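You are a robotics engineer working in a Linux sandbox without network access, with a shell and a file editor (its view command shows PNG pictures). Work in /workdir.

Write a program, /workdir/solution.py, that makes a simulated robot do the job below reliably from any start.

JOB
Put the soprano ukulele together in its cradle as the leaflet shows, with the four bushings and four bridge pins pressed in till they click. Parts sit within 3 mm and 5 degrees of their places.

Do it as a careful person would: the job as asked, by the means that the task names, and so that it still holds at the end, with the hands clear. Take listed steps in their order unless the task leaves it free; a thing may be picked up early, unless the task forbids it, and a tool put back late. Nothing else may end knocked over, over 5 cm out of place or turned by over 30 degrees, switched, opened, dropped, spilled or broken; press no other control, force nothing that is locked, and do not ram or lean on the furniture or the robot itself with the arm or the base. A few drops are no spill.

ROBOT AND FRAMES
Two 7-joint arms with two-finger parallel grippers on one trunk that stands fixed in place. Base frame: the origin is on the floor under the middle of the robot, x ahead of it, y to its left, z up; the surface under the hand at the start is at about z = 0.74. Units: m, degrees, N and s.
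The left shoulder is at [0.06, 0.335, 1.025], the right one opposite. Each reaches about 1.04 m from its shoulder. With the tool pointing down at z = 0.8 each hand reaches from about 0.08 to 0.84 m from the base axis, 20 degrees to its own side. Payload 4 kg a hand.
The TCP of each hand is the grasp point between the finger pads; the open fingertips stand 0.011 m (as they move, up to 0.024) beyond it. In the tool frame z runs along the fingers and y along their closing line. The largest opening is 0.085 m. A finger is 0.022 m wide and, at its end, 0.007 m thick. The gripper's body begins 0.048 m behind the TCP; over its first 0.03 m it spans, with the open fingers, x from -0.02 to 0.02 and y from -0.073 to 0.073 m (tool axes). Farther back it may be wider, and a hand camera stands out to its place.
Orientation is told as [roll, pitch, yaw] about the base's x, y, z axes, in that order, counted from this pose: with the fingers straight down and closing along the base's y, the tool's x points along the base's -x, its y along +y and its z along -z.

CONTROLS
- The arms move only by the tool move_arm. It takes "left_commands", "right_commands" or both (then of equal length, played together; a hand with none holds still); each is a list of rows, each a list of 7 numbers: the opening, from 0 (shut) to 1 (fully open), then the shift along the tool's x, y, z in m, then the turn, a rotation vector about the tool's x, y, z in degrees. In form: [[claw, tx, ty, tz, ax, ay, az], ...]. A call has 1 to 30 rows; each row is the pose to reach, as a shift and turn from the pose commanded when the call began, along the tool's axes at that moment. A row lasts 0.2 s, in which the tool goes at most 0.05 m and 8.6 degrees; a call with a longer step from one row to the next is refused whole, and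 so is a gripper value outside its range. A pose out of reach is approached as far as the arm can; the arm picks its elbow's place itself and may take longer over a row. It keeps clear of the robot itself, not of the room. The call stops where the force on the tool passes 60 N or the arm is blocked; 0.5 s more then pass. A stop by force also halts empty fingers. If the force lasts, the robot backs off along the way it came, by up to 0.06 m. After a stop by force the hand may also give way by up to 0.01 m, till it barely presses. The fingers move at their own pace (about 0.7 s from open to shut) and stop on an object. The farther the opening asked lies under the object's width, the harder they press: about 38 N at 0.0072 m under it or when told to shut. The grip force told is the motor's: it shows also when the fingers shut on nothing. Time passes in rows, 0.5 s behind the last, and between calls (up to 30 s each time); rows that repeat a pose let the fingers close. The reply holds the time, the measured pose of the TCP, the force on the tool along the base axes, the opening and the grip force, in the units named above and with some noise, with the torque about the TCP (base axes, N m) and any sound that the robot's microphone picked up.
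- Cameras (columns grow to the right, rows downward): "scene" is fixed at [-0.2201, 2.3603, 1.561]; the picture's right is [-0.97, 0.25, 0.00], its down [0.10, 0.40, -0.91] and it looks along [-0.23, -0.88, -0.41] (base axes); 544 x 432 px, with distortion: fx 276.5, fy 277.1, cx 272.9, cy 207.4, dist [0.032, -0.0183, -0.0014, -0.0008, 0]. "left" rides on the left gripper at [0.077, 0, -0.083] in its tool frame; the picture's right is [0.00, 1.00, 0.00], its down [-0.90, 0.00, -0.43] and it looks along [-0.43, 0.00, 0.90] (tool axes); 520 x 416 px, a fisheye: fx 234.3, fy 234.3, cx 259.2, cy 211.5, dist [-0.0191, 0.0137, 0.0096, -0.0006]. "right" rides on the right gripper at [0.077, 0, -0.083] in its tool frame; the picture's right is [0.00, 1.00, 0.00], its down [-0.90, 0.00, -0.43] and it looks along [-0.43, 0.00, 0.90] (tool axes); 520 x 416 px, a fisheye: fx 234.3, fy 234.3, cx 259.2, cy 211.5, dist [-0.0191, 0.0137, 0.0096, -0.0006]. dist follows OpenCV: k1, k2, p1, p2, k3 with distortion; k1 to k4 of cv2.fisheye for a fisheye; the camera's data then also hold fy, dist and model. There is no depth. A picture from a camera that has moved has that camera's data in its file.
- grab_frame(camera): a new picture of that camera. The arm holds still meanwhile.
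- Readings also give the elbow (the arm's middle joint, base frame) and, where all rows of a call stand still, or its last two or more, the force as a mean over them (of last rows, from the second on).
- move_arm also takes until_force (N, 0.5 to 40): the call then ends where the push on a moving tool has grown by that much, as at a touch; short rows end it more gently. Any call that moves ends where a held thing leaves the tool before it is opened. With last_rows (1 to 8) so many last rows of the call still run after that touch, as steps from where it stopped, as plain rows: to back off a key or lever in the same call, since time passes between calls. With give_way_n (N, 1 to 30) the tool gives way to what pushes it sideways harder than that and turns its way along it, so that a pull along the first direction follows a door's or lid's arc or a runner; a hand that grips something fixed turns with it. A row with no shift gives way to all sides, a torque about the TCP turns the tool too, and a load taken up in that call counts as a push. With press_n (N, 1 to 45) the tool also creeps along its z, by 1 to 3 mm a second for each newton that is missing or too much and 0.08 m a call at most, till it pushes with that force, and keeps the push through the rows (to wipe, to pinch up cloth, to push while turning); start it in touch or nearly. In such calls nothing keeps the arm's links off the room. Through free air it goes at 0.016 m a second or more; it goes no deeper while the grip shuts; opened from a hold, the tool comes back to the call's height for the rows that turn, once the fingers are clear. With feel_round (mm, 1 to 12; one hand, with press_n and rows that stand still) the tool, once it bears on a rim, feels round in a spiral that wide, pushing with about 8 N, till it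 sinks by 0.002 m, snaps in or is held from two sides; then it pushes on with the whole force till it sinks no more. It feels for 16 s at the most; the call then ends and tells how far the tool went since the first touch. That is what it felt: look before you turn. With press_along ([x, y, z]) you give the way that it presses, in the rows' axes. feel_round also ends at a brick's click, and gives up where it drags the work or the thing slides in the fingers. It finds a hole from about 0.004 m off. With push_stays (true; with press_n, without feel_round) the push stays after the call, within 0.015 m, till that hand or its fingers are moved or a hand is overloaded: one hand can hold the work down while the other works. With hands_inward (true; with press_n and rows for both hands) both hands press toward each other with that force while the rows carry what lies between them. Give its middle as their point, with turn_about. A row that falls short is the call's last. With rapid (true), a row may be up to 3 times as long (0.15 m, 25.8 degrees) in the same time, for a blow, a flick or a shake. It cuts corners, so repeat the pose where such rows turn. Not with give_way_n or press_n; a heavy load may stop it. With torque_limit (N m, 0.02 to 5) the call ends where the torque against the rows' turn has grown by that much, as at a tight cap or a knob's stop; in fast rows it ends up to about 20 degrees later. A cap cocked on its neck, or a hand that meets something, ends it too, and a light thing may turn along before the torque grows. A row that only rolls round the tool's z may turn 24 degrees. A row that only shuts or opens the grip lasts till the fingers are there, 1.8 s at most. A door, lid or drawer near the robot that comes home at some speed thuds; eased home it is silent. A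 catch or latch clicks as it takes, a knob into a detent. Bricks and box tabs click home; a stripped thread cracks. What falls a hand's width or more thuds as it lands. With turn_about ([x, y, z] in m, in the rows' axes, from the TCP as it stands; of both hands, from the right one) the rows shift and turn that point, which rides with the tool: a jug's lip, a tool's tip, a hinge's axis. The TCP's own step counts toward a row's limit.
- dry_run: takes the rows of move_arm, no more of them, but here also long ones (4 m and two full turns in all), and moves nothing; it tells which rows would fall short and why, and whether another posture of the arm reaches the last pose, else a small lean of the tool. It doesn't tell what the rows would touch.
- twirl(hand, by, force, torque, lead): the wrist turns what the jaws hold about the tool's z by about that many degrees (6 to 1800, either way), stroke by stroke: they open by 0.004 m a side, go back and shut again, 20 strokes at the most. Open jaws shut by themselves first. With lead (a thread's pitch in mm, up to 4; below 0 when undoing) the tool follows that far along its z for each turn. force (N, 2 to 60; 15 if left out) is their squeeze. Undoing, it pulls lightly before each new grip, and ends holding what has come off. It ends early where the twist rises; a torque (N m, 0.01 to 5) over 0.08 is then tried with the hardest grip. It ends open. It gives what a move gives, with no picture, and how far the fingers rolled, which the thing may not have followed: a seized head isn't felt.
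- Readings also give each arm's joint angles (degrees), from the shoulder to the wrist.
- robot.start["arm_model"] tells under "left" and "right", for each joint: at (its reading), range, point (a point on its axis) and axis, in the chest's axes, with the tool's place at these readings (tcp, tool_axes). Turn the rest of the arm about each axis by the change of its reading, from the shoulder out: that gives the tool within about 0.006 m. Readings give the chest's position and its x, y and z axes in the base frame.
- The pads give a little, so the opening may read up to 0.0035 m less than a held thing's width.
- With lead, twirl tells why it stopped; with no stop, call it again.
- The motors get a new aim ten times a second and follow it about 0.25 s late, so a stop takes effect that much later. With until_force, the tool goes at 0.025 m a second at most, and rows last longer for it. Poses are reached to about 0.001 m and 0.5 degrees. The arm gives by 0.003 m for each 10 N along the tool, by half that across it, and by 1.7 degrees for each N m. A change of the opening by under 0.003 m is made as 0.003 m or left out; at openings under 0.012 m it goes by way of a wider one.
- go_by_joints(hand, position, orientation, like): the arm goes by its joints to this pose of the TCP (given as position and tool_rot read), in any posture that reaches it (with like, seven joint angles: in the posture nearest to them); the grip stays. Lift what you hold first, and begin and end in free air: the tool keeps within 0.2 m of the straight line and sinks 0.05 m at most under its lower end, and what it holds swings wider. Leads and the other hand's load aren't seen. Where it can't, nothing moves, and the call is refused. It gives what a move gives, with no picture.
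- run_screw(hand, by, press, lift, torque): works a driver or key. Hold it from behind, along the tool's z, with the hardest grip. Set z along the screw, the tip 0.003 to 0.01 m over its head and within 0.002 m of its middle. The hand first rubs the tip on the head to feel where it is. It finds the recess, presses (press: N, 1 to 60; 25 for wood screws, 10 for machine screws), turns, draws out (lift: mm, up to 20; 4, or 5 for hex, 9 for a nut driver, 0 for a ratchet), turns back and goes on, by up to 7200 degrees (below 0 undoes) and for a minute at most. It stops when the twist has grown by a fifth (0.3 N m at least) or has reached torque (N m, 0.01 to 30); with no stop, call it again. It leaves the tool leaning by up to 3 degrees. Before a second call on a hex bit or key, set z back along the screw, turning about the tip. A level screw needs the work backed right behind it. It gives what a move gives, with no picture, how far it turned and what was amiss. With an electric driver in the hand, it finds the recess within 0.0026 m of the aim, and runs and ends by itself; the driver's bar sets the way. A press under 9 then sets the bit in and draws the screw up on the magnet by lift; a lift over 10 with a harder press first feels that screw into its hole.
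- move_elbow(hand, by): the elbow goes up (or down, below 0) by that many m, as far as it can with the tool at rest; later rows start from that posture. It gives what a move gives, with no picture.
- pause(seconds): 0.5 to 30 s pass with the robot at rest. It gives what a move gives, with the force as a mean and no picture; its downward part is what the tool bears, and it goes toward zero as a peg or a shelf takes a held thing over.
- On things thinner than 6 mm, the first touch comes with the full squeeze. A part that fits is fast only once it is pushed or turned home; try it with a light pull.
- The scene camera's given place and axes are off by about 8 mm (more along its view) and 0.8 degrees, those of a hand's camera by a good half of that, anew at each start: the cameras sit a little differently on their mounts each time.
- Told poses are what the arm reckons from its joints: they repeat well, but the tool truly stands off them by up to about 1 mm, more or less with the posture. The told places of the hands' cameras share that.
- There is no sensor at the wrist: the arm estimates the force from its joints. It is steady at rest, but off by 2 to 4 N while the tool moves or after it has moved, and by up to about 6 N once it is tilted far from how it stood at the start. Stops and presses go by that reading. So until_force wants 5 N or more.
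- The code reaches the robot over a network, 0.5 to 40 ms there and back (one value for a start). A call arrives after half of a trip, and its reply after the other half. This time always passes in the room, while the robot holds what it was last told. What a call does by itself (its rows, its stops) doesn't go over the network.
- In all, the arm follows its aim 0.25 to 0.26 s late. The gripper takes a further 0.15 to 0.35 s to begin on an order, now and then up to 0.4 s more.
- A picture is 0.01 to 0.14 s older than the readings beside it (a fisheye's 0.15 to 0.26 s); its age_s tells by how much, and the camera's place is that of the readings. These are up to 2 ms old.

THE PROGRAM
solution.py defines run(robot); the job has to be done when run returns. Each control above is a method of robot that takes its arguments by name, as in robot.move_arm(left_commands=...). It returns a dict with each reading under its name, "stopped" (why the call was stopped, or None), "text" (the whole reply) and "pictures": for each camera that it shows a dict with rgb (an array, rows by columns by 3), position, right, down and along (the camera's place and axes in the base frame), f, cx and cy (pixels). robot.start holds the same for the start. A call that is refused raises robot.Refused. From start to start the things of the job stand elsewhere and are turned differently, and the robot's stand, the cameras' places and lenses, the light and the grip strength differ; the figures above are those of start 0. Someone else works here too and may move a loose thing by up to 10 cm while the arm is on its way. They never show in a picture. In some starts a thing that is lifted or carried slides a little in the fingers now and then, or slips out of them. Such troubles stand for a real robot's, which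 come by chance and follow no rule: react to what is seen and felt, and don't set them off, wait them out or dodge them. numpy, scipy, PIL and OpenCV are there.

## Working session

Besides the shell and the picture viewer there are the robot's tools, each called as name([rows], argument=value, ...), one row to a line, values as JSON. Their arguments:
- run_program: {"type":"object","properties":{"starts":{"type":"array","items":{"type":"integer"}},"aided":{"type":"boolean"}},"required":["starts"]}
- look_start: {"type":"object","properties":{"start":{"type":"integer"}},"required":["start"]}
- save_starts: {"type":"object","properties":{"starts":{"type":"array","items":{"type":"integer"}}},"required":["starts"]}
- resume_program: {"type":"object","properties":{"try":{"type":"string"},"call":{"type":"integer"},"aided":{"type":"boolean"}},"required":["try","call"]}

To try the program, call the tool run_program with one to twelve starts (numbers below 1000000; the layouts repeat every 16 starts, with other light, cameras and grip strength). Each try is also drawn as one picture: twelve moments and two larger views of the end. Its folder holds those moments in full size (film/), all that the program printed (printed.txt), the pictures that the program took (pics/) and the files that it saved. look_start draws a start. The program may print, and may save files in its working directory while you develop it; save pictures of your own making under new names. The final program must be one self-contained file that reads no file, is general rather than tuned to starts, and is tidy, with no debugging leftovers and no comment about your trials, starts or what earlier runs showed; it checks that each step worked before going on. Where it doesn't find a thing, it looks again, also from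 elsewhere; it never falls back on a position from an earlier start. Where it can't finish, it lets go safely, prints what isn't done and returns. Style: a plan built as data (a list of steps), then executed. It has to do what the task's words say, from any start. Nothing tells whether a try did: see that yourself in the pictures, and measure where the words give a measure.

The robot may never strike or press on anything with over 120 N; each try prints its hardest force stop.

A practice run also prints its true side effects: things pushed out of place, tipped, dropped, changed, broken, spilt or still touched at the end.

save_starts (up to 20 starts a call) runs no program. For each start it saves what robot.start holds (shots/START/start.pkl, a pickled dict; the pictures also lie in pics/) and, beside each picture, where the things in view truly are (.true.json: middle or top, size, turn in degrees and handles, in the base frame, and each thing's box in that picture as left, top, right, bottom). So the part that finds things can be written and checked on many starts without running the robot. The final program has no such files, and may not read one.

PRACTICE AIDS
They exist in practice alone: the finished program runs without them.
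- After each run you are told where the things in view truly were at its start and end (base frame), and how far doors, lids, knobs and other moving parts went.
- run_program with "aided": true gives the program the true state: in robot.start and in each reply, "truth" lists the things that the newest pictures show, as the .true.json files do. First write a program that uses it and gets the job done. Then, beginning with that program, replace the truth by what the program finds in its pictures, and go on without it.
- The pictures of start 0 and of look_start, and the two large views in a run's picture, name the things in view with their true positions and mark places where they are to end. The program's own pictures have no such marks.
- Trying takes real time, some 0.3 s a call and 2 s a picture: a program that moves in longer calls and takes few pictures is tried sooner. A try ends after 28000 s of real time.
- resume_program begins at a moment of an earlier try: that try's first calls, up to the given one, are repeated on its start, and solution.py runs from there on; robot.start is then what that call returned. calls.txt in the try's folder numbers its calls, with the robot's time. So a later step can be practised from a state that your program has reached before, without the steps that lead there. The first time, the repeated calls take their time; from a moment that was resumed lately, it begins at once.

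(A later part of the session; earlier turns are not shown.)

```bash
cd /workdir; cat src/33_kit*; cat src/35_search*; cat dev/harness.py
```

```text
# ---------------------------------------------------------------- the parts and the workboard

# Mixes of the logarithms of red, green and blue in which a material stands out in any light.
PALE, YELLOW, REDDISH = (0, 0, 1), (0, 0.7, -0.7), (2.2, -2.8, 0.15)


def ring(radius, x, y, first):
    """Offsets (x, y, spin) at a point and round it."""
    return [(x, y, 0)] + [(x + radius * np.cos(a), y + radius * np.sin(a), 0)
                          for a in np.radians(first + np.array([0, 180, 60, 240, 120, 300]))]


def grid(xs, ys, spins, count):
    """So many offsets (x, y, spin) mixed from some values of each, which are given with the likeliest first."""
    return sorted(product(xs, ys, spins),
                  key=lambda o: 2 * xs.index(o[0]) + ys.index(o[1]) + 2 * spins.index(o[2]))[:count]


@dataclass(eq=False)
class Kind:
    """A kind of part: how it looks, how it may lie and how it is held."""
    name: str
    side: str               # the hand that fits it
    count: int
    shape: Shape
    tint: tuple
    grip: tuple             # x, y, z of the fingertips' middle and the yaw of the tool
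    width: float            # between the fingers
    holders: tuple = ()     # where the workboard's holders take it, in the body's frame
    tip: float = 0.0        # how far it is tipped about its x when it is taken
    lyings: tuple = (0,)    # how far it may be tipped about its x when it lies about
    period: int = 360       # the turn about its z that leaves it the same, 0 if any does
    least: float = 0.5      # the share of its edges that pictures have to confirm
    in_hand: Shape = None   # how it looks between the fingers, if that is different
    glints: tuple = ()      # pale details that could be taken for small parts
    tries: tuple = (ring(1.1, 0, 0, 0),) * 2     # rounds of offsets at which it is tried in its place
    righted: "Kind" = None  # if it has toppled: what it becomes by a quarter turn that brings its y up

    @property
    def long(self):
        return np.ptp(self.shape.corners[:, 1]) > 100

    @property
    def slides(self):
        """Shifts along a part over which its looks change little."""
        if self.long:
            return [shift(y=y) for y in (0, -8, 8, -16, 16, -24, 24)]
        return [shift(x=x) for x in ((0, -7, 7, -13, 13) if np.ptp(self.shape.corners[:, 0]) > 30 else (0,))]

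    @property
    def height_doubt(self):
        """How far its height may differ from that of lying flat on what is under it."""
        return 1.5 if self.long else 0.4

    @property
    def thin(self):
        """Whether the fingertips have to go down to the floor for it."""
        return self.grip[2] + self.lying(self.tip)[2, 3] < 0.6

    @property
    def odds(self):
        """A bonus for fitting pictures the right way up, which is the likeliest."""
        return 0 if self.righted else 0.08

    @property
    def forms(self):
        """The ways in which it may stand, or have toppled."""
        return [kind for kind in KINDS + TOPPLED if kind.name == self.name]

    def lying(self, tip):
        """Its pose when it lies tipped on a floor, with its middle over the origin."""
        corners = apply(turn(X, tip), self.shape.corners)
        middle = (corners.min(0) + corners.max(0)) / 2
        return shift(-middle[0], -middle[1], -corners[:, 2].min()) @ turn(X, tip)

    def toppled(self, shape, depth, period):
        """The same part a quarter turn farther from upright; it is held with its next foot just out of the fingers."""
        return replace(self, shape=shape, grip=(0, shape.corners[:, 1].min() + 12.5, -depth, -90), period=period,
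                       width=min(np.ptp(shape.corners[:, 0]), 72), holders=(), righted=self)


BODIES = Kind("body", None, 1, BODY, None, None, None)
NECKS = Kind("neck", "right", 1, NECK, REDDISH, (0, -95, -14, -90), 38.0, [(144.8, -108.1, -15.1)], lyings=(0, 4),
             least=0.6, glints=[solid.corners for solid in NECK_KEYS + NECK_DOWELS + NECK_POSTS])
FRETBOARDS = Kind("fretboard", "left", 1, FRETBOARD, REDDISH, (0, 110, -4.3, 90), 40.0, [(152, -45.7, -40)],
                  least=0.55, glints=[prism([(21, y - 1), (21, y + 1)], 1, 0) for y in FRETS])
NUTS = Kind("nut", "right", 1, bone_block(34, 4.9, 11), PALE, (0, 0, -4.5, 180), 5.2, [(142, -425.6, -36.3)], period=180,
            in_hand=held_bone_block(34, 4.9, 11),
            tries=(grid([0], [-0.2, 0.25, -0.65, 0.7, -1.1], [0, 0.9, -0.9], 12),) * 2)
BUSHINGS = Kind("bushing", "right", 4, BUSHING, YELLOW, (0, 0, -4.5, 180), 12.3,
                [(-53, -390.6, -40.1), (-23, -435.6, -40.1), (7, -390.6, -40.1), (37, -435.6, -40.1)], period=0,
                tries=(ring(1.1, -0.5, 0, 180),) * 2)
BRIDGES = Kind("bridge", "left", 1, BRIDGE, REDDISH, (0, 0, -6.5, 180), 26.0, [(137, 239.4, -39.1)], least=0.35)
SADDLES = Kind("saddle", "left", 1, bone_block(53.6, 2.9, 10), PALE, (0, 0, -4, 180), 3.2, [(-23, 199.4, -37.3)],
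               period=180, in_hand=held_bone_block(53.6, 2.9, 10),
               tries=(grid([-0.2, 0.6, -1], [0, 0.5, -0.5, 1, -1], [0, -0.7, 0.7], 24),) * 2)
PINS = Kind("pin", "left", 4, PIN, PALE, (0, -7, -3.6, 90), 7.0, tip=83, lyings=(83,), period=0, least=0.55,
            in_hand=HELD_PIN, tries=(ring(0.9, 0, 0.8, 90), ring(1.3, 0, 0.8, 0)))
KINDS = [NECKS, FRETBOARDS, BRIDGES, NUTS, SADDLES, BUSHINGS, PINS]

TOPPLED = [NUTS.toppled(bone_block(34, 11, 4.9), 4.5, 180), SADDLES.toppled(bone_block(53.6, 10, 2.9), 2.7, 180),
           BUSHINGS.toppled(tumbled(BUSHING, -90), 10, 360), BRIDGES.toppled(tumbled(BRIDGE, -90), 16, 360)]
TOPPLED += [TOPPLED[2].toppled(tumbled(BUSHING, 180, BUSHING.marks), 4.5, 0),
            TOPPLED[3].toppled(tumbled(BRIDGE, 180, [circle(x, -5, 2.2, 10, RED, RISE) for x in STRINGS]), 6.5, 360)]


@dataclass(eq=False)
class Part:
    """One part, and where it was last seen."""
    kind: Kind
    pose: np.ndarray
    fitted: bool = False
    sureness: float = 1.0

    @property
    def middle(self):
        return apply(self.pose, self.kind.shape.middle)

    def overlaps(self, other):
        """Whether both would be one and the same part."""
        return other.kind.name == self.kind.name and norm(other.middle - self.middle) < 0.8 * self.kind.forms[0].width


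def box(x0, x1, y0, y1):
    return np.array([(x0, y0), (x1, y0), (x1, y1), (x0, y1)], float)


def disc(radius, x=0.0, y=0.0):
    return lathed([(radius, 0)], x, y)[:, :2]


def both_sides(half_outline):
    return np.vstack([half_outline, np.array(half_outline)[::-1] * (-1, 1)])


# Outlines and heights, in the body's frame, of the workboard and what is fixed to it.
BOARD, TABLE = -55.2, -68.2
FIXTURES = [
    (box(-98.5, 202, -471, 288), BOARD),
    (both_sides(BODY_OUTLINE), 0),
    *[(disc(5.5, side * x, y), -35) for side in (-1, 1) for x, y in ((91.5, 107), (46, 162), (60.5, 10), (64, -46))],
    (box(-7, 7, -317, -276), -13.5),
    (box(138, 152, -350, -308), -28),
    *[(box(x - 4, x + 4, -106, -94), -47) for x in (131.5, 158.5)],
    *[(box(124, 180, y - 4, y + 4), -45) for y in (-13, 127)],
    (box(134, 150, -434, -417), -47),
    *[(disc(4, x, y), -47) for x, y, _ in BUSHINGS.holders],
    *[(box(x - 4, x + 4, 222, 257), -47) for x in (117, 157)],
    (box(-35, -11, 191, 208), -47),
    (box(-81.7, 54.3, 239, 259), -46.5),
]


class Relief:
    """A map of how high the workboard, its fixtures and some parts stand."""

    CELL, CORNER, SIZE = 0.5, np.array([-320, -640]), np.array([1280, 2360])

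    def __init__(self, board, parts):
        self.board, self.parts = board, parts
        outlines = list(FIXTURES)
        for part in parts:
            outlines += [(hull(corners), corners[:, 2].max())
                         for corners in part.kind.shape.solids_at(inv(board) @ part.pose)]
        self.heights = np.full(self.SIZE[::-1], TABLE, np.float32)
        for outline, top in sorted(outlines, key=lambda item: item[1]):
            cv2.fillPoly(self.heights, [np.int32((outline - self.CORNER) / self.CELL * 16)], float(top), shift=4)

    def under(self, points):
        """The height in the room of what lies under some points."""
        cells = np.rint((apply(inv(self.board), points)[..., :2] - self.CORNER) / self.CELL)
        cells = np.clip(cells, 0, self.SIZE - 1).astype(int)
        return self.heights[cells[..., 1], cells[..., 0]] + self.board[2, 3]

    def gap(self, points):
        """By how much the lowest of some points clears what is under it."""
        return (points[..., 2] - self.under(points)).min(-1)

    def leaves_room(self, tool, opening):
        """Whether a hand would stand clear of everything, the leaflet behind the workboard included."""
        points = apply(tool, hand_underside(opening))
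        x, _, z = apply(inv(self.board), points).T
        return self.gap(points) > -2 and (x < 226 + 0.4 * (z - TABLE)).all()

    def in_sight(self, eye, point):
        return self.gap(point + np.arange(8, 120)[:, None] * unit(eye - point)) > 0

    def on_bench(self, points):
        """Whether points lie clear of the leaflet and of the things beyond the workboard's ends."""
        x, y, _ = np.moveaxis(apply(inv(self.board), points), -1, 0)
        return (-280 < x) & (x < 245) & (-570 < y) & (y < 460)


# ---------------------------------------------------------------- searching in pictures

class Plot:
    """A level rectangle of the room, divided into square cells, on which pictures are laid out."""

    def __init__(self, frame, x_range, y_range, cell):
        self.frame, self.cell, self.corner = frame, cell, np.array([x_range[0], y_range[0]], float)
        x, y = np.meshgrid(np.arange(*x_range, cell), np.arange(*y_range, cell))
        self.points = apply(frame, np.dstack([x, y, 0 * x]))

    def place(self, column, row, yaw=0.0):
        return self.frame @ shift(*(self.corner + np.array([column, row]) * self.cell)) @ turn(Z, yaw)

    def stencil(self, polygons, yaw, rim):
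        """Some polygons turned about their origin, and a band of a width round them."""
        size = int((max(norm(np.array(p)).max() for p in polygons) + rim) / self.cell) + 2
        inner = np.zeros((2 * size + 1,) * 2, np.uint8)
        for polygon in polygons:
            corners = np.array(polygon) @ turn(Z, yaw)[:2, :2].T / self.cell + size
            cv2.fillPoly(inner, [np.int32(corners * 16)], 1, shift=4)
        distance = cv2.distanceTransform(1 - inner, cv2.DIST_L2, 3) * self.cell
        return np.float32(inner), np.float32((distance > 0) & (distance <= rim))

    def best(self, scores, yaws, count, apart):
        """The best places in a stack of score maps, one map for each yaw: (score, pose)."""
        top, found = np.max(scores, 0), []
        for _ in range(count):
            row, column = np.unravel_index(top.argmax(), top.shape)
            yaw = yaws[np.argmax([s[row, column] for s in scores])]
            found.append((float(top[row, column]), self.place(column, row, yaw)))
            cv2.circle(top, (int(column), int(row)), int(apart / self.cell), -9, -1)
        return found


def mean_under(stencil, values, seen):
    """The mean of the seen values under a stencil, wherever it is put; unseen parts count for little."""
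    total, area = (cv2.filter2D(np.float32(a), -1, stencil, borderType=cv2.BORDER_CONSTANT)
                   for a in (values * seen, seen))
    return total / np.maximum(area, 0.6 * stencil.sum())


def spot_body(view, height, near=None):
    """The likeliest place of the pale top with its dark sound hole: (score, pose)."""
    if near is None:
        plot, yaws = Plot(shift(z=height), (200, 1000), (-550, 550), 3.0), np.arange(-180, 180, 6)
    else:
        plot, yaws = Plot(near, (-130, 130), (-120, 200), 1.0), np.arange(-6, 7, 1.5)
    colours, seen = view.colours(plot.points)
    light = np.log(colours[..., 0] + colours[..., 1] + 8)
    light -= np.median(light[seen])
    hole, ring = plot.stencil([disc(19)], 0, 32)
    darkness = mean_under(ring, light, seen) - mean_under(hole, light, seen)
    scores = []
    for yaw in yaws:
        top, round_it = plot.stencil([both_sides(BODY_OUTLINE)], yaw, 15)
        paleness = mean_under(top, light, seen) - mean_under(round_it, light, seen)
        scores.append(np.minimum(paleness + 0.3 * darkness, 2 * darkness))
    return plot.best(scores, yaws, 1, 50)[0]


Patch = namedtuple("Patch", "score pose view kind lying")


def spot(view, kind, lying, relief, floor, reach, count):
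    """Scores and poses of patches that have a part's colour and outline, near a point of a floor."""
    corners = apply(lying, kind.shape.corners)
    breadth, length = np.sort(np.ptp(corners[:, :2], axis=0))
    cell = float(np.clip(length / 60, 1.2, 4))
    plot = Plot(pose(floor + 0.7 * corners[:, 2].max() * Z), (-reach, reach), (-reach, reach), cell)
    colours, seen = view.colours(plot.points)
    seen &= relief.on_bench(plot.points)
    tint = cv2.GaussianBlur(np.float32(np.log(colours + 6) @ kind.tint), (0, 0), 0.7)
    tint[~seen] = 9
    window = np.ones((int((breadth + 12) / cell) | 1,) * 2, np.uint8)
    contrast = np.minimum((tint - cv2.morphologyEx(tint, cv2.MORPH_OPEN, window)) / 0.4, 1) * seen
    outlines = [hull(apply(lying, solid.corners)) for solid in kind.shape.solids if solid not in NECK_KEYS]
    yaws = np.arange(0, 360, np.degrees(6 * cell / length))
    if kind.period == 180 or length < breadth + 1:
        yaws = yaws[yaws < (kind.period or 1)]
    scores = []
    for yaw in yaws:
        inner, rim = plot.stencil(outlines, yaw, 3 + cell)
        scores.append(cv2.filter2D(contrast, -1, inner / inner.sum() - rim / rim.sum(), borderType=cv2.BORDER_CONSTANT))
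    return [found for found in plot.best(scores, yaws, count, 0.4 * length + 4) if found[0] > 0.2]


def shows(patch, part):
    """Whether a patch lies on the picture of a part."""
    outline = hull(patch.view.pixels(apply(part.pose, part.kind.shape.corners)))
    return cv2.pointPolygonTest(np.float32(outline), patch.view.pixels(patch.pose[:3, 3]).tolist(), True) > -3


def settlings(patch, relief):
    """The poses in which a part would rest on something and be seen as a patch."""
    kind = patch.kind
    eye, top = patch.view.camera[:3, 3], 0.7 * apply(patch.lying, kind.shape.corners)[:, 2].max()
    sight = patch.pose[:3, 3] - eye
    flips = (0, 180) if kind.period == 360 or kind is PINS else (0,)
    found = []
    for floor in np.unique(relief.under(Plot(pose(patch.pose[:3, 3]), (-90, 90), (-90, 90), 2.5).points).round()):
        place = pose(eye + sight * (floor + top - eye[2]) / sight[2] - top * Z, patch.pose[:3, :3])
        borne = abs(relief.under(apply(place @ patch.lying, kind.shape.corners)) - floor) < 1.5
        if borne.mean() > 0.25:
            found += [place @ turn(Z, flip) @ patch.lying for flip in flips]
    return found


def witnesses(views, point, relief):
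    """The pictures that have a point in sight, the nearest first."""
    able = [v for v in views if v.sees(apply(inv(v.camera), point)) and relief.in_sight(v.camera[:3, 3], point)]
    return sorted(able, key=lambda view: norm(view.camera[:3, 3] - point))


def confirm(views, kind, guess):
    return best_fit(views, kind.shape, guess, kind.slides, [3, 3, kind.height_doubt, 0.3, 0.3, 5], (7, 5, 3, 2, 2))


def in_holders(views, kind, relief):
    """The parts of a kind, not known yet, that some pictures show in the workboard's holders."""
    found = []
    for holder in kind.holders:
        guess = relief.board @ shift(*holder)
        able = witnesses(views, apply(guess, kind.shape.middle * (1, 1, 0)), relief)
        if able and all(norm(part.pose[:3, 3] - guess[:3, 3]) > 8 for part in relief.parts):
            seen = confirm(able[:2], kind, guess)
            if seen.score > kind.least:
                found.append(Part(kind, seen.pose))
    return found


def lookalikes(kind, relief, decoys):
    """Solids round all that is known and could be taken for a part of a kind."""
    solids = [apply(relief.board, lathed([(34, 0)]))]
    for part in relief.parts + [decoy for decoy in decoys if decoy.kind.name == kind.name]:
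        if part.kind.tint == kind.tint:
            solids += part.kind.shape.solids_at(part.pose)
        elif kind.tint != REDDISH:
            solids += [apply(part.pose, corners) for corners in part.kind.glints]
    return solids


def lying_about(views, kind, wanted, relief, decoys=(), floor=None, reach=260):
    """Up to so many parts of a kind that some pictures show and that are not known yet, the surest first."""
    patches = []
    for view in views:
        centre = np.r_[view.camera[:2, 3], relief.board[2, 3] + BOARD] if floor is None else floor
        masked = view.behind(lookalikes(kind, relief, decoys))
        for form, tip in product(kind.forms, kind.lyings):
            patches += [Patch(score, place, view, form, form.lying(tip))
                        for score, place in spot(masked, form, form.lying(tip), relief, centre, reach, wanted + 5)]
    patches.sort(key=lambda patch: -patch.score)
    found = []
    while patches and (len(found) < wanted or patches[0].score > found[wanted - 1].sureness):
        first = patches[0]
        alike = [p for p in patches if p.view is first.view and norm(p.pose[:3, 3] - first.pose[:3, 3]) < 8]
        others = [view for view in views if view is not first.view]
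        fits = [(confirm([first.view] + witnesses(others, apply(guess, patch.kind.shape.middle), relief)[:1],
                         patch.kind, guess), patch.kind) for patch in alike for guess in settlings(patch, relief)]
        patches = [p for p in patches if not any(p is q for q in alike)]
        if not fits:
            continue
        best, form = max(fits, key=lambda item: item[0].score + item[1].odds)
        part = Part(form, best.pose, sureness=first.score * best.score)
        if (best.score > kind.least and relief.on_bench(part.middle + 22 * X)
                and not any(part.overlaps(other) for other in relief.parts)):
            patches = [p for p in patches if not shows(p, part)]
            found = sorted(found + [part], key=lambda item: -item.sureness)
    return found[:wanted]


# ---- dev harness
import pickle as _pk, time as _tm, traceback as _tb, sys as _sys, io as _io
np.set_printoptions(precision=2, suppress=True, linewidth=200)
LOG = []; DEV = {}; _NOTES = open('notes.txt', 'w'); _R = {}; _TRACE = open('trace.txt', 'w')
def _fmt(a):
    if isinstance(a, (float, np.floating)): return '%.2f' % a
    return str(a)
def note(*a):
    a = list(a)
    for i, x in enumerate(a):
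        if isinstance(x, Fit):
            G = a[i + 1]; axes = a[i + 2] if len(a) > i + 2 else G
            a = a[:i] + [as_six(inv(axes) @ x.pose @ inv(G) @ axes), x.scores, '#%d' % (len(LOG) - 1)]
            LOG[-1].setdefault('fits', []).append((a[0], a[1], x.pose, G)); break
    r = _R.get('r')
    _NOTES.write('%4d %6.1f ' % (r.n if r else 0, r.t if r else 0) + ' '.join(map(_fmt, a)) + '\n'); _NOTES.flush()
_print = print
def print(*a):
    _print(*a); note('PRINT', *a)
def _logged_look(self):
    g = self.robot.grab_frame(camera=self.side)
    view = View(g['pictures'][self.side], self)
    self.tool = view.tool
    view.entry = dict(side=self.side, pic=g['pictures'][self.side], gap=self.gap, truth=g.get('truth'), mount=self.mount, told_mount=self.told_mount, balance=self.balance, t=self.reply.get('t'), n=len(LOG))
    LOG.append(view.entry)
    return view
Hand.look = _logged_look
def dump(**more):
    _pk.dump((LOG, more), open('log.pkl', 'wb'))
def truth(reply, name):
    return [(t['centre'], t['yaw'], t['tilt']) for t in reply.get('truth') or [] if name in t['name']]
class _Counting:
    """wraps the robot: counts calls, notes sounds and stops"""
    def __init__(s, robot): s._r = robot; s.n = 0; s.t = 0; s.start = robot.start; s.Refused = robot.Refused; _R['r'] = s
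    def __getattr__(s, k):
        f = getattr(s._r, k)
        def g(*a, **kw):
            r = f(*a, **kw); s.n += 1; s.t = r.get('t', s.t)
            ex = [l[:230] for l in r['text'].split('\n') if not l.startswith(('left_', 'right_', 'chest', 't:')) and 'joints allow' not in l and 'changed by as much' not in l and k != 'grab_frame']
            if ex: note('   >', *ex)
            side = 'left' if 'left_commands' in kw or kw.get('hand') == 'left' else 'right'
            if k != 'grab_frame':
                rows = kw.get(side + '_commands', [[0]])
                _TRACE.write('%4d %6.1f %s %s rows %d open %.1f %s | pos %s rot %s gap %.1f grip %.0f F %s elb %.0f j %s\n' % (s.n, s.t, k[:5], side[0], len(rows), rows[-1][0] * 85,
                    {a: b for a, b in kw.items() if a in ('until_force', 'press_n')} or '', np.array(r[side + '_position']) * 1000, np.array(r[side + '_tool_rot']),
                    r[side + '_finger_gap'] * 1000, r[side + '_grip_force'], np.array(r[side + '_ft_force']), r[side + '_elbow'][2] * 1000, np.round(r[side + '_joint angles']).astype(int))); _TRACE.flush()
            return r
        return g
def _kinds(): return {k.name: k for k in KINDS + [BODIES]} | {k.name + str(k.forms.index(k)): k for k in TOPPLED}
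def _kname(k): return k.name + (str(k.forms.index(k)) if k.righted else '')
def save_state(b, plan, name):
    P = lambda p: (_kname(p.kind), p.pose, p.fitted)
    d = dict(board=b.board, body=b.body.pose if b.body else None, parts=[P(p) for p in b.parts], call=_R['r'].n,
             joints={s[0]: b.parts.index(s[2].part) for s in plan if s[1] is Work.assemble and s[2].part in b.parts},
             hands={k: {a: v for a, v in h.__dict__.items() if a not in ('robot', 'reply', 'first_view', 'arm', 'load')} | {'arm': h.arm.__dict__} for k, h in b.hands.items()})
    _pk.dump(d, open('state_%s.pkl' % name, 'wb'))
def load_state(robot, plan, path):
    d = _pk.load(open(path, 'rb')); b = Work.__new__(Work); K = _kinds()
    b.board = d['board']; b.body = None if d['body'] is None else Part(BODIES, d['body'], True); b.doubts = []; b.views = []; b.done = []; b.failed = []
    b.parts = [Part(K[n], T, f) for n, T, f in d['parts']]; b.hands = {}; robot.n = d['call']
    for s in plan:
        if s[0] in d['joints']: s[2].part = b.parts[d['joints'][s[0]]]; b.done += [s[2]] * s[2].part.fitted
    r = robot.pause(seconds=0.5)
    for k, hd in d['hands'].items():
        h = Hand.__new__(Hand); h.__dict__.update(hd); h.arm = Arm.__new__(Arm); h.arm.__dict__.update(hd['arm']); h.robot = robot; h.load = h.held = None; h.read(r); b.hands[k] = h
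    return b
_follow = Hand.follow
def _dropping_follow(self, path, **options):
    todo = DEV.get('drop', {}).get(self.load.kind.name) if self.load and not options and DEV.get('inserting') and norm((path[-1] - path[0])[:2, 3]) > 60 else None
    frac = todo.pop(0) if todo else None
    if frac is None: return _follow(self, path, **options)
    k = min(max(int(frac * len(path)) - 2, 0), 26); path = (path + [path[-1]] * 4)[:k + 4]
    rows = [[(self.opening if i < k else min(self.gap + 12, 85)) / 85, *(as_six(inv(self.aim) @ T) * [0.001, 0.001, 0.001, 1, 1, 1]).tolist()] for i, T in enumerate(path)]
    self.read(self.robot.move_arm(**{self.side + '_commands': rows})); self.aim = self.tool; self.load = None; self.opening = self.gap
    raise Lost('DROPPED')
Hand.follow = _dropping_follow
_insert = Work.insert
def _flagged_insert(self, *a):
    DEV['inserting'] = True
    try: return _insert(self, *a)
    finally: DEV['inserting'] = False
Work.insert = _flagged_insert
def _truths(name, entries, board):
    T = {}
    for e in entries:
        for t in e['truth'] or []:
            if t['name'].endswith(name): T[tuple(apply(inv(board), np.array(t['centre']) * 1000).round().astype(int).tolist())] = (round(t['yaw'] + 90), t['tilt'])
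    return T
def _belief(w, p): return '%s %s yaw %.0f sure %.2f' % (_kname(p.kind), apply(inv(w.board), p.middle).round(), heading(p.pose[:, 0]), p.sureness)
_search = Work.search_near
def _noted_search(self, kind, point):
    n = len(self.parts); t0 = _tm.time(); _search(self, kind, point)
    note('SEARCH', [_belief(self, p) for p in self.parts[n:]], 'truth', _truths(kind.name, LOG[-2:], self.board), '#%d' % (len(LOG) - 1), 'real %.0f' % (_tm.time() - t0))
Work.search_near = _noted_search
_examine = Work.examine
def _noted_examine(self, hand, part):
    try: return _examine(self, hand, part)
    finally:
        T = _truths(part.kind.name, LOG[-2:], self.board); c = apply(inv(self.board), part.middle)
        if T and (part.sureness < 1 or part.kind.righted): note('BELIEF', _belief(self, part), 'truth', min(T.items(), key=lambda i: norm(np.array(i[0]) - c)), '#%d' % (len(LOG) - 1))
Work.examine = _noted_examine
def spoil(work, kind, turns, aside=True):
    """dev only: turns the next part of a kind over, by so many quarter turns, and forgets it"""
    hand = work.take_hand(kind.side); part = min(work.loose(kind), key=lambda p: work.awkwardness(hand, p))
    forms = kind.forms
    for k in range(turns):
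        if len(forms) == 3: part.kind = replace(forms[2] if k == 0 else forms[1], righted=forms[1] if k == 0 else forms[2])
        else: part.kind = forms[0].toppled(forms[0].shape, 6, 180); part.kind.righted = forms[1]
        grip = work.choose_grip(hand, part); work.take(hand, part, grip); work.turn_over(hand)
    if aside:
        grip = work.choose_grip(hand, part); work.take(hand, part, grip); work.lay_aside(hand)
    work.parts.remove(part); work.search_near(kind, part.middle)
def rel(A, B): return as_six(inv(A) @ B)
def dev_run(robot, resume=None, first=0, last=99):
    """resume: run folder whose state before step `first` is loaded"""
    robot = _Counting(robot); plan = make_plan(); t0 = _tm.time()
    work = load_state(robot, plan, '/workdir/runs/%s/state_%02d.pkl' % (resume, first)) if resume else Work(robot)
    try:
        for n, (what, action, *arguments) in enumerate(plan):
            if first <= n <= last:
                if n >= 6: save_state(work, plan, '%02d' % n)
                note('==== step', n, what, 'real %.0f' % (_tm.time() - t0))
                if n in DEV.get('spoil', {}): spoil(work, arguments[0].kind, *DEV['spoil'][n])
                def traced(*a):
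                    try: action(*a)
                    except Exception as e:
                        if not isinstance(e, Trouble): note(_tb.format_exc())
                        raise
                if not attempt(work, what, traced, *arguments) and (not (DEV.get('drop') or DEV.get('spoil')) or n in (7, 8, 14)): break
                if action is Work.take_stock: note([(p.kind.name, rel(work.board, p.pose)[:3].round().tolist(), round(p.sureness, 2)) for p in work.parts if p.sureness < 1])
        save_state(work, plan, '%02d' % (min(last, len(plan) - 1) + 1))
    except Exception:
        note(_tb.format_exc()); _print('step', n, _tb.format_exc()[-120:])
    finally:
        dump(body=work.board)
    return work, plan
```

```bash
cd /workdir; cat src/10_geometry.py src/20_vision.py; grep -h "inspect" runs/0{36,38,39,40}*/notes.txt | awk '{$1="";$2="";print}' | sed 's/inspect //' | awk '{print}' | sort | head -150 | cut -c1-110 | awk 'NR%2==0'
```

```text
import copy
import re
from collections import namedtuple
from contextlib import suppress
from dataclasses import dataclass, field, replace
from functools import cached_property, reduce
from itertools import combinations, product

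import cv2
import numpy as np
from scipy import ndimage, optimize
from scipy.spatial.transform import Rotation


# ---------------------------------------------------------------- geometry

X, Y, Z = np.eye(3)


def pose(position=(0, 0, 0), rotation=np.eye(3)):
    T = np.eye(4)
    T[:3, :3], T[:3, 3] = rotation, position
    return T


def shift(x=0.0, y=0.0, z=0.0):
    return pose((x, y, z))


def turn(axis, degrees):
    """A turn about a unit axis through the origin."""
    a = np.radians(degrees)
    K = np.array([[0, -axis[2], axis[1]], [axis[2], 0, -axis[0]], [-axis[1], axis[0], 0]])
    return pose(rotation=np.eye(3) + np.sin(a) * K + (1 - np.cos(a)) * K @ K)


def nudge(six):
    """The pose given by a shift and a rotation vector in degrees."""
    return pose(six[:3], Rotation.from_rotvec(six[3:6], degrees=True).as_matrix())


def as_six(T):
    return np.r_[T[:3, 3], Rotation.from_matrix(T[:3, :3]).as_rotvec(degrees=True)]


def inv(T):
    return pose(-T[:3, :3].T @ T[:3, 3], T[:3, :3].T)


def apply(T, points):
    return np.asarray(points, float) @ T[:3, :3].T + T[:3, 3]


def norm(vectors):
    return np.sqrt(np.einsum("...i,...i", vectors, vectors))


def unit(vectors):
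    return vectors / (norm(vectors)[..., None] + 1e-12)


def angle_between(a, b):
    return np.degrees(np.arccos(np.clip(unit(a) @ unit(b), -1, 1)))


def heading(vector):
    return np.degrees(np.arctan2(vector[1], vector[0]))


def gap_between(A, B):
    """How far apart two poses are: (millimetres, degrees)."""
    six = as_six(inv(A) @ B)
    return norm(six[:3]), norm(six[3:])


def roll_of(T):
    """The share of a turn that is about its own z, from -180 to 180 degrees."""
    return np.degrees(np.arctan2(T[1, 0] - T[0, 1], T[0, 0] + T[1, 1]))


def at_height(T, z):
    return shift(z=z - T[2, 3]) @ T


DOWN = turn(Y, 180)     # the tool pointing down, its camera on the robot's side


# ---------------------------------------------------------------- pictures and edge fitting

# Mixes of red, green and blue in which one material stands out from its surroundings.
GREY = (0.33, 0.34, 0.33)
RED = (1.0, 0.0, 0.0)
GREEN = (0.0, 1.0, 0.0)
BONE = (0.0, 0.0, 1.0)
WOOD = (0.85, -1.0, 0.0)
ROSEWOOD = (1.7, -2.2, 0.0)
BRASS = (-0.15, 1.0, -1.0)

# Kinds of edge: the mix rises or falls outward, or is a thin bright or dark line.
RISE, FALL, BRIGHT_LINE, DARK_LINE = 1, -1, 2, -2

Edges = namedtuple("Edges", "points along outward mix kind")


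@dataclass(eq=False)
class Solid:
    """A convex solid, and the kind of edge that it makes against its background, if it makes any."""
    corners: np.ndarray
    mix: tuple = None
    kind: int = FALL


def fingertip(gap):
    """How far the fingertips stand beyond the TCP at an opening."""
    return np.sqrt(57.5 ** 2 - (gap / 2 - 5.5) ** 2) - 33.15


def hand_blocks(gap):
    """Boxes, in the tool's frame, round the parts of the hand that its camera sees: (low, high)."""
    tip, half = fingertip(gap), gap / 2
    blocks = [((-22, -78, -200), (22, 78, -54))]
    for near, inner, outer, back in ((10, half + 0.3, half + 9, 0), (9, half + 8, half + 15, 5),
                                     (14, half, 78, 44), (20, min(half, 28), 78, 56)):
        blocks += [((-12, inner, -200), (near, outer, tip - back)), ((-12, -outer, -200), (near, -inner, tip - back))]
    return np.array(blocks)


class View:
    """A picture from a hand's fisheye camera, with the place it was taken from."""

    def __init__(self, picture, hand):
        self.hand, self.gap = hand, hand.gap
        self.rgb = np.asarray(picture["rgb"], np.float32)
        axes = np.array([picture["right"], picture["down"], picture["along"]], float).T
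        self.told = pose(np.array(picture["position"]) * 1000, Rotation.from_matrix(axes).as_matrix())
        self.focal = np.array([picture["f"], picture.get("fy", picture["f"])])
        self.centre = np.array([picture["cx"], picture["cy"]])
        self.bend = np.r_[np.array(picture["dist"])[3::-1], 1]
        self.mixes = {}
        self.hidden = np.zeros(self.rgb.shape[:2], np.uint8)

    @property
    def tool(self):
        return self.told @ inv(self.hand.told_mount)

    @property
    def camera(self):
        return self.tool @ self.hand.mount

    def lens(self, points):
        """Pixels of points given in the camera's frame."""
        radius = norm(points[..., :2]) + 1e-9
        angle = np.arctan2(radius, points[..., 2])
        bent = angle * np.polyval(self.bend, angle ** 2)
        return points[..., :2] * (bent / radius)[..., None] * self.focal + self.centre

    def pixels(self, points):
        return self.lens(apply(inv(self.camera), points))

    def rays(self, px):
        """The directions, in the room, in which some pixels look."""
        flat = (np.asarray(px, float) - self.centre) / self.focal
        angle = bent = norm(flat)[..., None]
        for _ in range(6):
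            angle = bent / np.polyval(self.bend, angle ** 2)
        return np.concatenate([unit(flat) * np.sin(angle), np.cos(angle)], -1) @ self.camera[:3, :3].T

    def sees(self, points, rim=6):
        """Which points, in the camera's frame, lie in the picture and not behind the hand."""
        px = self.lens(points)
        height, width = self.rgb.shape[:2]
        seen = (points[..., 2] > 0) & (norm(px - self.centre) < width / 2 - rim)
        seen &= (px[..., 1] > rim) & (px[..., 1] < height - rim)
        slopes = 1 / np.float32(np.moveaxis(points @ self.hand.mount[:3, :3].T + 1e-9, -1, 0))
        for block in np.float32(hand_blocks(self.gap) - self.hand.mount[:3, 3]):
            spans = [(low * slope, high * slope) for low, high, slope in zip(*block, slopes)]
            enter = reduce(np.maximum, (np.minimum(*span) for span in spans))
            leave = reduce(np.minimum, (np.maximum(*span) for span in spans))
            seen &= (enter > leave) | (enter > 1)
        cells = np.clip(np.rint(px), 0, (width - 1, height - 1)).astype(int)
        return seen & (self.hidden[cells[..., 1], cells[..., 0]] == 0)

    def behind(self, solids):
        """The same picture, less what some convex solids hide; each is given by its corners."""
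        view = copy.copy(self)
        view.hidden = self.hidden.copy()
        for corners in solids:
            ring = silhouette(corners, perspective(corners, self.camera[:3, 3]))
            border = np.linspace(ring, np.roll(ring, -1, 0), 8, axis=1).reshape(-1, 3)
            outline = [np.int32(self.pixels(border) * 16)]
            cv2.fillPoly(view.hidden, outline, 1, shift=4)
            cv2.polylines(view.hidden, outline, True, 1, 2, shift=4)
        return view

    def riding(self):
        """The same picture, with the tool's frame for the room."""
        view = copy.copy(self)
        view.told = self.hand.told_mount
        return view

    def sample(self, mix, px):
        if mix not in self.mixes:
            mixed = (self.rgb * self.hand.balance) @ np.array(mix)
            self.mixes[mix] = cv2.GaussianBlur(mixed, (0, 0), 0.6)
        return ndimage.map_coordinates(self.mixes[mix], [px[..., 1], px[..., 0]], order=1, mode="nearest")

    def colours(self, points):
        """The colours at a grid of points of the room, and which of them are in sight."""
        local = apply(inv(self.camera), points)
        px = self.lens(local).astype(np.float32)
        colours = cv2.remap(self.rgb, px[..., 0], px[..., 1], cv2.INTER_LINEAR)
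        return colours * self.hand.balance, self.sees(local)


@dataclass
class Shape:
    """What a thing looks like: convex solids give its outline, marks lie on its upper side."""
    solids: list = field(default_factory=list)
    marks: list = field(default_factory=list)
    spacing: float = 2.0

    @cached_property
    def corners(self):
        return np.vstack([solid.corners for solid in self.solids] or [mark.points for mark in self.marks])

    @cached_property
    def middle(self):
        return (self.corners.min(0) + self.corners.max(0)) / 2

    @cached_property
    def bulk(self):
        """A grid of points that fills the boxes round its solids."""
        grids = [np.meshgrid(*(np.linspace(low, high, int((high - low) / 6) + 2)
                               for low, high in zip(solid.corners.min(0), solid.corners.max(0))))
                 for solid in self.solids]
        return np.vstack([np.stack(grid, -1).reshape(-1, 3) for grid in grids])

    def solids_at(self, place):
        return [apply(place, solid.corners) for solid in self.solids]

    def edges(self, eye):
        """The edges that show from a point given in the shape's frame."""
        return (self.marks if eye[2] > 0 else []) + self.outline(eye)

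    def outline(self, eye):
        if not any(solid.mix for solid in self.solids):
            return []
        flat = perspective(self.corners, eye)
        rings = [silhouette(solid.corners, flat) for solid in self.solids]
        outlines, found = [flat(ring) for ring in rings], []
        for solid, ring in zip(self.solids, rings):
            if solid.mix is None:
                continue
            sides = np.roll(ring, -1, 0) - ring
            ends = np.cumsum(norm(sides))
            spots = np.arange(self.spacing / 2, ends[-1], self.spacing)
            side = np.searchsorted(ends, spots)
            along = unit(sides[side])
            points = ring[side] + sides[side] - along * (ends[side] - spots)[:, None]
            outward = unit(np.cross(along, points - eye))
            outward *= np.sign(((points - solid.corners.mean(0)) * outward).sum(1))[:, None]
            free = angle_sine(along, points - eye) > 0.35
            beside = flat(points + 0.6 * outward)
            for other, outline in zip(rings, outlines):
                if other is not ring and (outline.max(0) > beside.min(0)).all() and (outline.min(0) < beside.max(0)).all():
                    free &= ~inside_convex(outline, beside)
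            found.append(Edges(points[free], along[free], outward[free], solid.mix, solid.kind))
        return merged(found)


def perspective(corners, eye):
    """A function that flattens points as an eye sees them when it looks toward some corners."""
    ahead = unit(unit(corners - eye).mean(0))
    across = np.linalg.svd(ahead[None])[2][1:]
    return lambda points: (points - eye) @ across.T / np.maximum((points - eye) @ ahead, 1)[:, None]


def silhouette(corners, flat):
    return corners[cv2.convexHull(np.float32(flat(corners) * 1000), returnPoints=False)[:, 0]]


def merged(marks):
    """The same edges, those of one mix and kind joined."""
    kinds = dict.fromkeys((m.mix, m.kind) for m in marks)
    return [Edges(*(np.vstack([m[k] for m in marks if (m.mix, m.kind) == key]) for k in range(3)), *key)
            for key in kinds]


def angle_sine(a, b):
    return norm(np.cross(unit(a), unit(b)))


def hull(points):
    """The outline of some points, seen from above."""
    return cv2.convexHull(np.float32(points[:, :2]).copy())[:, 0].astype(float)


def inside_convex(ring, points):
    sides, to = np.roll(ring, -1, 0) - ring, points[..., None, :] - ring
    turns = sides[:, 0] * to[..., 1] - sides[:, 1] * to[..., 0]
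    return (turns > 0).all(-1) | (turns < 0).all(-1)


def match_edges(view, shape, place, reach):
    """Pairs the visible edge points of a shape with the picture's edges within reach (pixels).

    place is the shape's pose in the camera's frame. Returns the points, the pixels found for
    them, the directions searched and weights, which are zero where there is no edge.
    """
    found = [(np.zeros((0, 3)), np.zeros((0, 2)), np.zeros((0, 2)), np.zeros(0))]
    steps = np.arange(-reach - 2, reach + 2.01, 0.5)
    for edges in shape.edges(inv(place)[:3, 3]):
        seen = view.sees(apply(place, edges.points + 0.8 * edges.outward))
        if not seen.any():
            continue
        points = edges.points[seen]
        px, further, outside = (view.lens(apply(place, points + 0.1 * d))
                                for d in (0, edges.along[seen], edges.outward[seen]))
        tangent = unit(further - px)
        normal = tangent[:, ::-1] * (-1, 1)
        normal *= np.sign((normal * (outside - px)).sum(1))[:, None]
        line = px[:, None] + steps[:, None] * normal[:, None]
        profile = np.mean([view.sample(edges.mix, line + k * tangent[:, None]) for k in (-1, 0, 1)], 0)
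        if abs(edges.kind) == 1:
            answer = (profile[:, 5:-1] - profile[:, 1:-5]) * edges.kind / 2
        else:
            answer = (2 * profile[:, 3:-3] - profile[:, 6:] - profile[:, :-6]) * edges.kind / 4
        before, middle, after = answer[:, :-2], answer[:, 1:-1], answer[:, 2:]
        merit = np.where((middle >= before) & (middle > after), middle, 0)
        merit = merit * np.exp(-0.5 * (steps[4:-4] / (0.8 * reach)) ** 2)
        best = np.arange(len(points)), merit.argmax(1)
        a, b, c = before[best], middle[best], after[best]
        offset = steps[4:-4][best[1]] + 0.25 * np.clip((a - c) / np.minimum(a - 2 * b + c, -1e-6), -2, 2)
        weight = np.where(merit[best] > 1.2, np.minimum(b / 6, 1), 0)
        found.append((points, px + offset[:, None] * normal, normal, weight))
    return [np.concatenate(column) for column in zip(*found)]


def refine(sights, spread, reaches):
    """Finds the parameters, near zero, that lay shapes onto the edges in their pictures.

    sights are (view, shape, place), place giving the shape's pose in the camera's frame for some
    parameters; spread says how far each parameter is expected from zero. Returns the parameters
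    and, for each sight, how many edge points were in view and how many of them fit.
    """
    spread = np.maximum(np.array(spread, float), 1e-4)
    x, loose = np.zeros(len(spread)), np.flatnonzero(spread > 1e-3)

    def misfits(x):
        return [((view.lens(apply(place(x), points)) - px) * normal).sum(1)
                for (view, _, place), (points, px, normal, _) in zip(sights, matches)]

    for reach in reaches:
        matches = [match_edges(view, shape, place(x), reach) for view, shape, place in sights]
        strength = np.concatenate([m[3] for m in matches])
        misfit = np.concatenate(misfits(x))
        slopes = np.zeros((len(misfit), len(x)))
        for k in loose:
            slopes[:, k] = (np.concatenate(misfits(x + 0.01 * np.eye(len(x))[k])) - misfit) / 0.01
        step = np.zeros(len(x))
        for width in (0.8, 0.5, 0.3, 0.25, 0.25):
            weight = 3 * strength / (1 + ((misfit + slopes @ step) / (width * reach)) ** 2) ** 2
            step = -np.linalg.solve(slopes.T @ (weight[:, None] * slopes) + np.diag(spread ** -2),
                                    slopes.T @ (weight * misfit) + x / spread ** 2)
        x = x + step
    return x, [(len(r), float((m[3] * (abs(r) < 0.8)).sum())) for r, m in zip(misfits(x), matches)]


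Fit = namedtuple("Fit", "pose score scores")
NEAR, WIDE = (3, 2, 2), (8, 6, 4, 3, 2, 2)


def fit(views, shape, guess, spread, reaches=WIDE, axes=None):
    """The pose of a shape near a guess, and the share of its edges that the pictures confirm.

    spread holds the doubt in the guess: shifts along some axes, then turns about them. Unless
    given, these are the room's axes through the shape's middle.
    """
    if axes is None:
        axes = pose(apply(guess, shape.middle))
    local = inv(axes) @ guess
    sights = [(view, shape, lambda x, eye=inv(view.camera) @ axes: eye @ nudge(x) @ local) for view in views]
    x, counts = refine(sights, spread, reaches)
    seen, fitting = np.array(counts).T
    return Fit(axes @ nudge(x) @ local, fitting.sum() / max(seen.sum(), 16), fitting / np.maximum(seen, 16))


def best_fit(views, shape, guess, starts, *settings):
    """The best of the fits that begin at some shifts from a guess."""
    fits = [fit(views, shape, guess @ start, *settings) for start in starts]
    best = max(fits, key=lambda found: found.score)
    return fits[0] if fits[0].score > best.score - 0.02 else fit(views, shape, best.pose, *settings)
  bridge [ 0.05 -0.1 0.19 0.26 -0.67 0.31] [0.84 0.83] #73
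  bridge [ 0.12 0.1 -0.04 0.3 -0.46 0.61] [0.8 0.76] #66
  bridge [ 0.21 0.32 0.74 -0.04 -0.87 0.24] [0.74 0.66] #100
  bridge [ 0.35 -0. 0.03 0.27 -0. 0.22] [0.71 0.71] #109
  bridge [ 0.37 -0.2 -0.23 0.12 -0.77 0.02] [0.9 0.86] #64
  bridge [ 0.41 0.41 1.2 0.08 -1.08 0.12] [0.74 0.66] #100
  bridge [ 0.56 -0.24 -0.15 -0.71 -1.1 -0.07] [0.79 0.85] #64
  bridge [ 0.65 -0.29 0.13 -0.08 -0.79 0.18] [0.85 0.83] #64
  bridge [ 0.73 -0.13 0.6 0.33 -0.54 0.24] [0.85 0.86] #66
  bridge [ 0.81 -0.18 0.29 0.4 -0.6 -0.13] [0.82 0.84] #63
  bridge [ 0.95 -0.23 -0.35 -0.54 -0.3 -0.62] [0.79 0.68] #144
  bridge [ 1.16 -0.17 0.85 0.39 -0.94 0. ] [0.72 0.72] #102
  bridge [ 1.3 0.07 0.91 0.05 -0.48 -0.61] [0.71 0.68] #149
  bridge [ 2.34 0.11 1.13 0.36 -1.26 -0.87] [0.72 0.69] #105
  bridge [ 2.73 -0.22 0.1 -0.55 -0.68 -1.51] [0.68 0.7 ] #100
  bridge [ 2.88 -0.32 -0.22 -0.04 -0.68 -1.41] [0.74 0.71] #100
  bridge [ 3.1 0.2 0.35 0.16 -0.77 -2.03] [0.72 0.7 ] #102
  bridge [-0.07 0.23 -0.45 0.09 -0.47 0.02] [0.85 0.85] #73
  bridge [-0.13 -0. 0. 0.24 -0.52 0.08] [0.84 0.86] #71
  bridge [-0.74 0.39 0.17 -0.47 -0.78 0.06] [0.78 0.78] #63
  bushing [-0.02 0.18 0.79 0. -0. 0. ] [0.73 0.89] #107
  bushing [-0.03 0.18 1.46 0. 0. 0. ] [0.48 0.71] #119
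  bushing [-0.04 0.17 1.26 0. -0. 0. ] [0.68 0.69] #107
  bushing [-0.09 0.36 0.7 0. 0. 0. ] [0.59 0.71] #95
  bushing [-0.11 0.39 1.76 -0. -0. -0. ] [0.52 0.71] #98
  bushing [-0.14 0.12 1.08 0. 0. 0. ] [0.51 0.7 ] #119
  bushing [-0.2 0.31 1.91 0. -0. -0. ] [0.56 0.72] #98
  bushing [-0.22 0.64 1.85 -0. 0. -0. ] [0.35 0.74] #98
  bushing [-0.25 0.46 1.35 0. -0. -0. ] [0.48 0.68] #98
  bushing [-0.26 0.05 0.57 -0. -0. -0. ] [0.49 0.84] #98
  bushing [-0.27 0.07 2.11 -0. 0. 0. ] [0.58 0.83] #100
  bushing [-0.29 0.02 2.02 0. -0. 0. ] [0.34 0.79] #107
  bushing [-0.36 0.23 -0.13 0. -0. -0. ] [0.48 0.83] #98
  bushing [-0.54 0.19 3.95 -0. 0. -0. ] [0.43 0.77] #98
  bushing [-0.61 -0.1 0.16 0. -0. 0. ] [0.5 0.81] #100
  bushing [0.15 0.05 1.5 0. 0. 0. ] [0.68 0.89] #95
  fretboard [ 0.06 0.3 1.33 -0.09 -0.21 0.11] [0.64 0.65] #27
  fretboard [ 0.13 -0. 0.05 0.05 0.21 0.1 ] [0.61 0.65] #27
  fretboard [ 0.22 -0.3 -0.29 0.11 0.25 0.25] [0.63 0.58] #98
  fretboard [ 0.24 0.57 -0.85 0.16 -0.05 0.21] [0.63 0.65] #98
  fretboard [ 0.35 -0.25 -0.02 0.11 0.24 0.45] [0.73 0.6 ] #28
  fretboard [ 0.44 0.22 0.1 0.1 0.08 -0.16] [0.63 0.65] #27
  fretboard [ 0.54 -0.07 0.6 -0.04 0.18 -0.11] [0.65 0.66] #27
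  fretboard [ 0.74 0.42 0.34 -0.21 0.23 -0.11] [0.67 0.69] #28
  fretboard [ 0.81 -0.25 -0.11 -0.1 0.66 0.29] [0.63 0.61] #107
  fretboard [ 0.86 -0.08 0.75 -0.12 0.19 0.3 ] [0.58 0.64] #35
  fretboard [-0.03 -0.22 0.39 -0.03 0.26 0.09] [0.59 0.62] #101
  fretboard [-0.04 -0.46 -0.02 -0.07 0.19 0.19] [0.63 0.59] #137
  fretboard [-0.05 -0.16 0.22 -0.17 -0.78 -0.97] [0.59 0.59] #95
  fretboard [-0.09 -0.13 -0.14 -0.03 -0.09 -0.15] [0.57 0.55] #119
  fretboard [-0.2 -0.32 -0.05 -0.02 0.28 -0. ] [0.63 0.58] #98
  fretboard [-0.24 0.31 -0.16 -0.25 -0.44 -0.87] [0.63 0.63] #98
  fretboard [-0.4 -0.73 0.7 -0.09 -0.91 -1.14] [0.54 0.56] #100
  fretboard [-1.11 -0.01 -0.22 -0.02 -0.99 -1.19] [0.54 0.53] #100
  fretboard [0.86 0.5 0.5 0.03 0.18 0.46] [0.64 0.64] #37
  neck [ 0.25 0.22 0.81 0.79 -0.49 0.12] [0.9 0.99] #21
  neck [ 0.77 -0.05 1.17 0.63 0.67 1.14] [0.87 0.94] #26
  neck [-0.02 0.17 1.12 0.64 -0.06 -0.19] [0.94 0.95] #22
  neck [-0.41 0.34 1.13 0.52 0.13 -0.34] [0.89 0.98] #21
  neck [0.1 0.21 0.58 0.26 0.45 0.16] [0.94 0.94] #21
  neck [0.16 0.43 1.46 0.07 0.77 0.07] [0.87 0.96] #29
  neck [0.43 0.1 1.11 0.37 0.34 0.1 ] [0.93 0.99] #21
  neck [0.5 0.21 0.93 0.5 0.42 0.38] [0.95 0.96] #21
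  neck [0.53 0.3 1.08 0.37 1.07 0.01] [0.93 0.94] #21
  neck [0.61 0.1 0.86 0.32 0.66 0.42] [0.84 0.94] #21
  neck [0.7 0.02 1.08 0.32 0.87 0.12] [0.94 0.96] #21
  nut [ 0.08 -0.39 1.1 -0.03 -1.22 -0.15] [1. 1.] #124
  nut [ 0.13 -3.55 1.55 0.96 -0.33 -0.14] [0.55 0.57] #95
  nut [ 0.2 0.03 0.93 -0. 0.02 0.33] [0.93 1. ] #43
  nut [ 0.26 -0.24 1.59 -0.07 -1.16 0.19] [0.99 1. ] #34
  nut [ 0.33 -0.64 0.16 0.05 0.55 0.39] [0.12 0.8 ] #33
  nut [ 0.43 -0.41 0.71 0.21 -1.98 -0.34] [1. 1.] #34
  nut [ 0.45 0.02 0.71 0.07 -0.31 -0.18] [0.7 1. ] #98
  nut [ 0.53 -0.16 0.79 0.05 -0.78 -0.59] [1. 0.82] #34
  nut [ 0.59 -0.27 1.16 0.16 -1.73 0.02] [1. 1.] #34
```

```bash
cd /workdir; grep -H "inspect \(nut\|saddle\)" runs/0{36,38,39,40}*/notes.txt | sed 's/runs.//; s/.notes.txt//' | awk '{print}' | cut -c1-130 | grep -v "\[1\. *1\. *\]\|\[0\.[89][0-9]* *\(1\.\|0\.[89][0-9]*\) *\]\|\[1\. *0\.[89][0-9]*\]"; grep -H "inspect bridge" runs/040*/notes.txt | cut -c1-130
```

```text
036_start0: 753 1001.2 inspect nut [ 0.45  0.02  0.71  0.07 -0.31 -0.18] [0.7 1. ] #98
036_start12: 388  502.9 inspect saddle [-0.27  0.14  0.24 -0.01  0.12 -0.5 ] [1.  0.6] #70
036_start9: 160  218.4 inspect nut [ 0.33 -0.64  0.16  0.05  0.55  0.39] [0.12 0.8 ] #33
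036_start9: 680  900.0 inspect nut [ 0.13 -3.55  1.55  0.96 -0.33 -0.14] [0.55 0.57] #95
039_start11: 676  974.4 inspect nut [ 0.34  0.03  0.57  0.1  -0.39  0.45] [0.7 1. ] #103
040_start1: 175  254.6 inspect nut [ 0.02 -0.25  0.74  0.04  0.34  0.18] [0.17 1.  ] #33
040_start3: 647  985.2 inspect nut [ 0.21  0.4   0.68 -0.13 -0.   -0.22] [0.68 1.  ] #107
runs/040_start1/notes.txt: 441  613.2 inspect bridge [-0.13 -0.    0.    0.24 -0.52  0.08] [0.84 0.86] #71
runs/040_start1/notes.txt: 708 1016.3 inspect bridge [ 0.35 -0.    0.03  0.27 -0.    0.22] [0.71 0.71] #109
runs/040_start10/notes.txt: 354  519.9 inspect bridge [-0.67 -0.18 -0.59 -0.37 -0.36  0.08] [0.72 0.74] #64
runs/040_start10/notes.txt: 603  883.5 inspect bridge [ 0.41  0.41  1.2   0.08 -1.08  0.12] [0.74 0.66] #100
runs/040_start3/notes.txt: 389  609.4 inspect bridge [ 0.05 -0.1   0.19  0.26 -0.67  0.31] [0.84 0.83] #73
runs/040_start3/notes.txt: 657 1002.1 inspect bridge [ 0.26  0.06 -0.13  0.39  0.01  0.15] [0.64 0.66] #109
runs/040_start6/notes.txt: 351  487.1 inspect bridge [ 0.65 -0.29  0.13 -0.08 -0.79  0.18] [0.85 0.83] #64
runs/040_start6/notes.txt: 624  886.8 inspect bridge [ 0.21  0.32  0.74 -0.04 -0.87  0.24] [0.74 0.66] #100
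```

```bash
cd /workdir; cat dev/show.py | head -40; ls runs/040_start1 runs/040_start1/pics | head -20
```

```text
import sys; sys.path.insert(0,'dev')
from devtools import *
m=load(); V,more=replay(m,sys.argv[1]); ims=[]; K={k.name:k for k in m.KINDS+[m.BODIES]}
size=int(sys.argv[3]) if len(sys.argv)>3 else 520; only=sys.argv[4] if len(sys.argv)>4 else None
for n in map(int,sys.argv[2].split(',')):
    v=V[n]; items=[(K[name].shape,T) for tag,name,T,G in v.entry.get('fits',[]) if only in (None,tag,name)]
    ims.append(overlay(m,v,items,size=size,pad=25,box=None if items else (0,0,519,415)))
mont(ims,min(len(ims),1600//size),'v/a.png',labels=sys.argv[2].split(','))
runs/040_start1:
calls.txt
film
film.png
log.pkl
notes.txt
pics
printed.txt
solution.py
state_06.pkl
state_07.pkl
state_08.pkl
state_09.pkl
state_10.pkl
state_11.pkl
state_12.pkl
state_13.pkl
state_14.pkl
state_15.pkl
state_16.pkl
```

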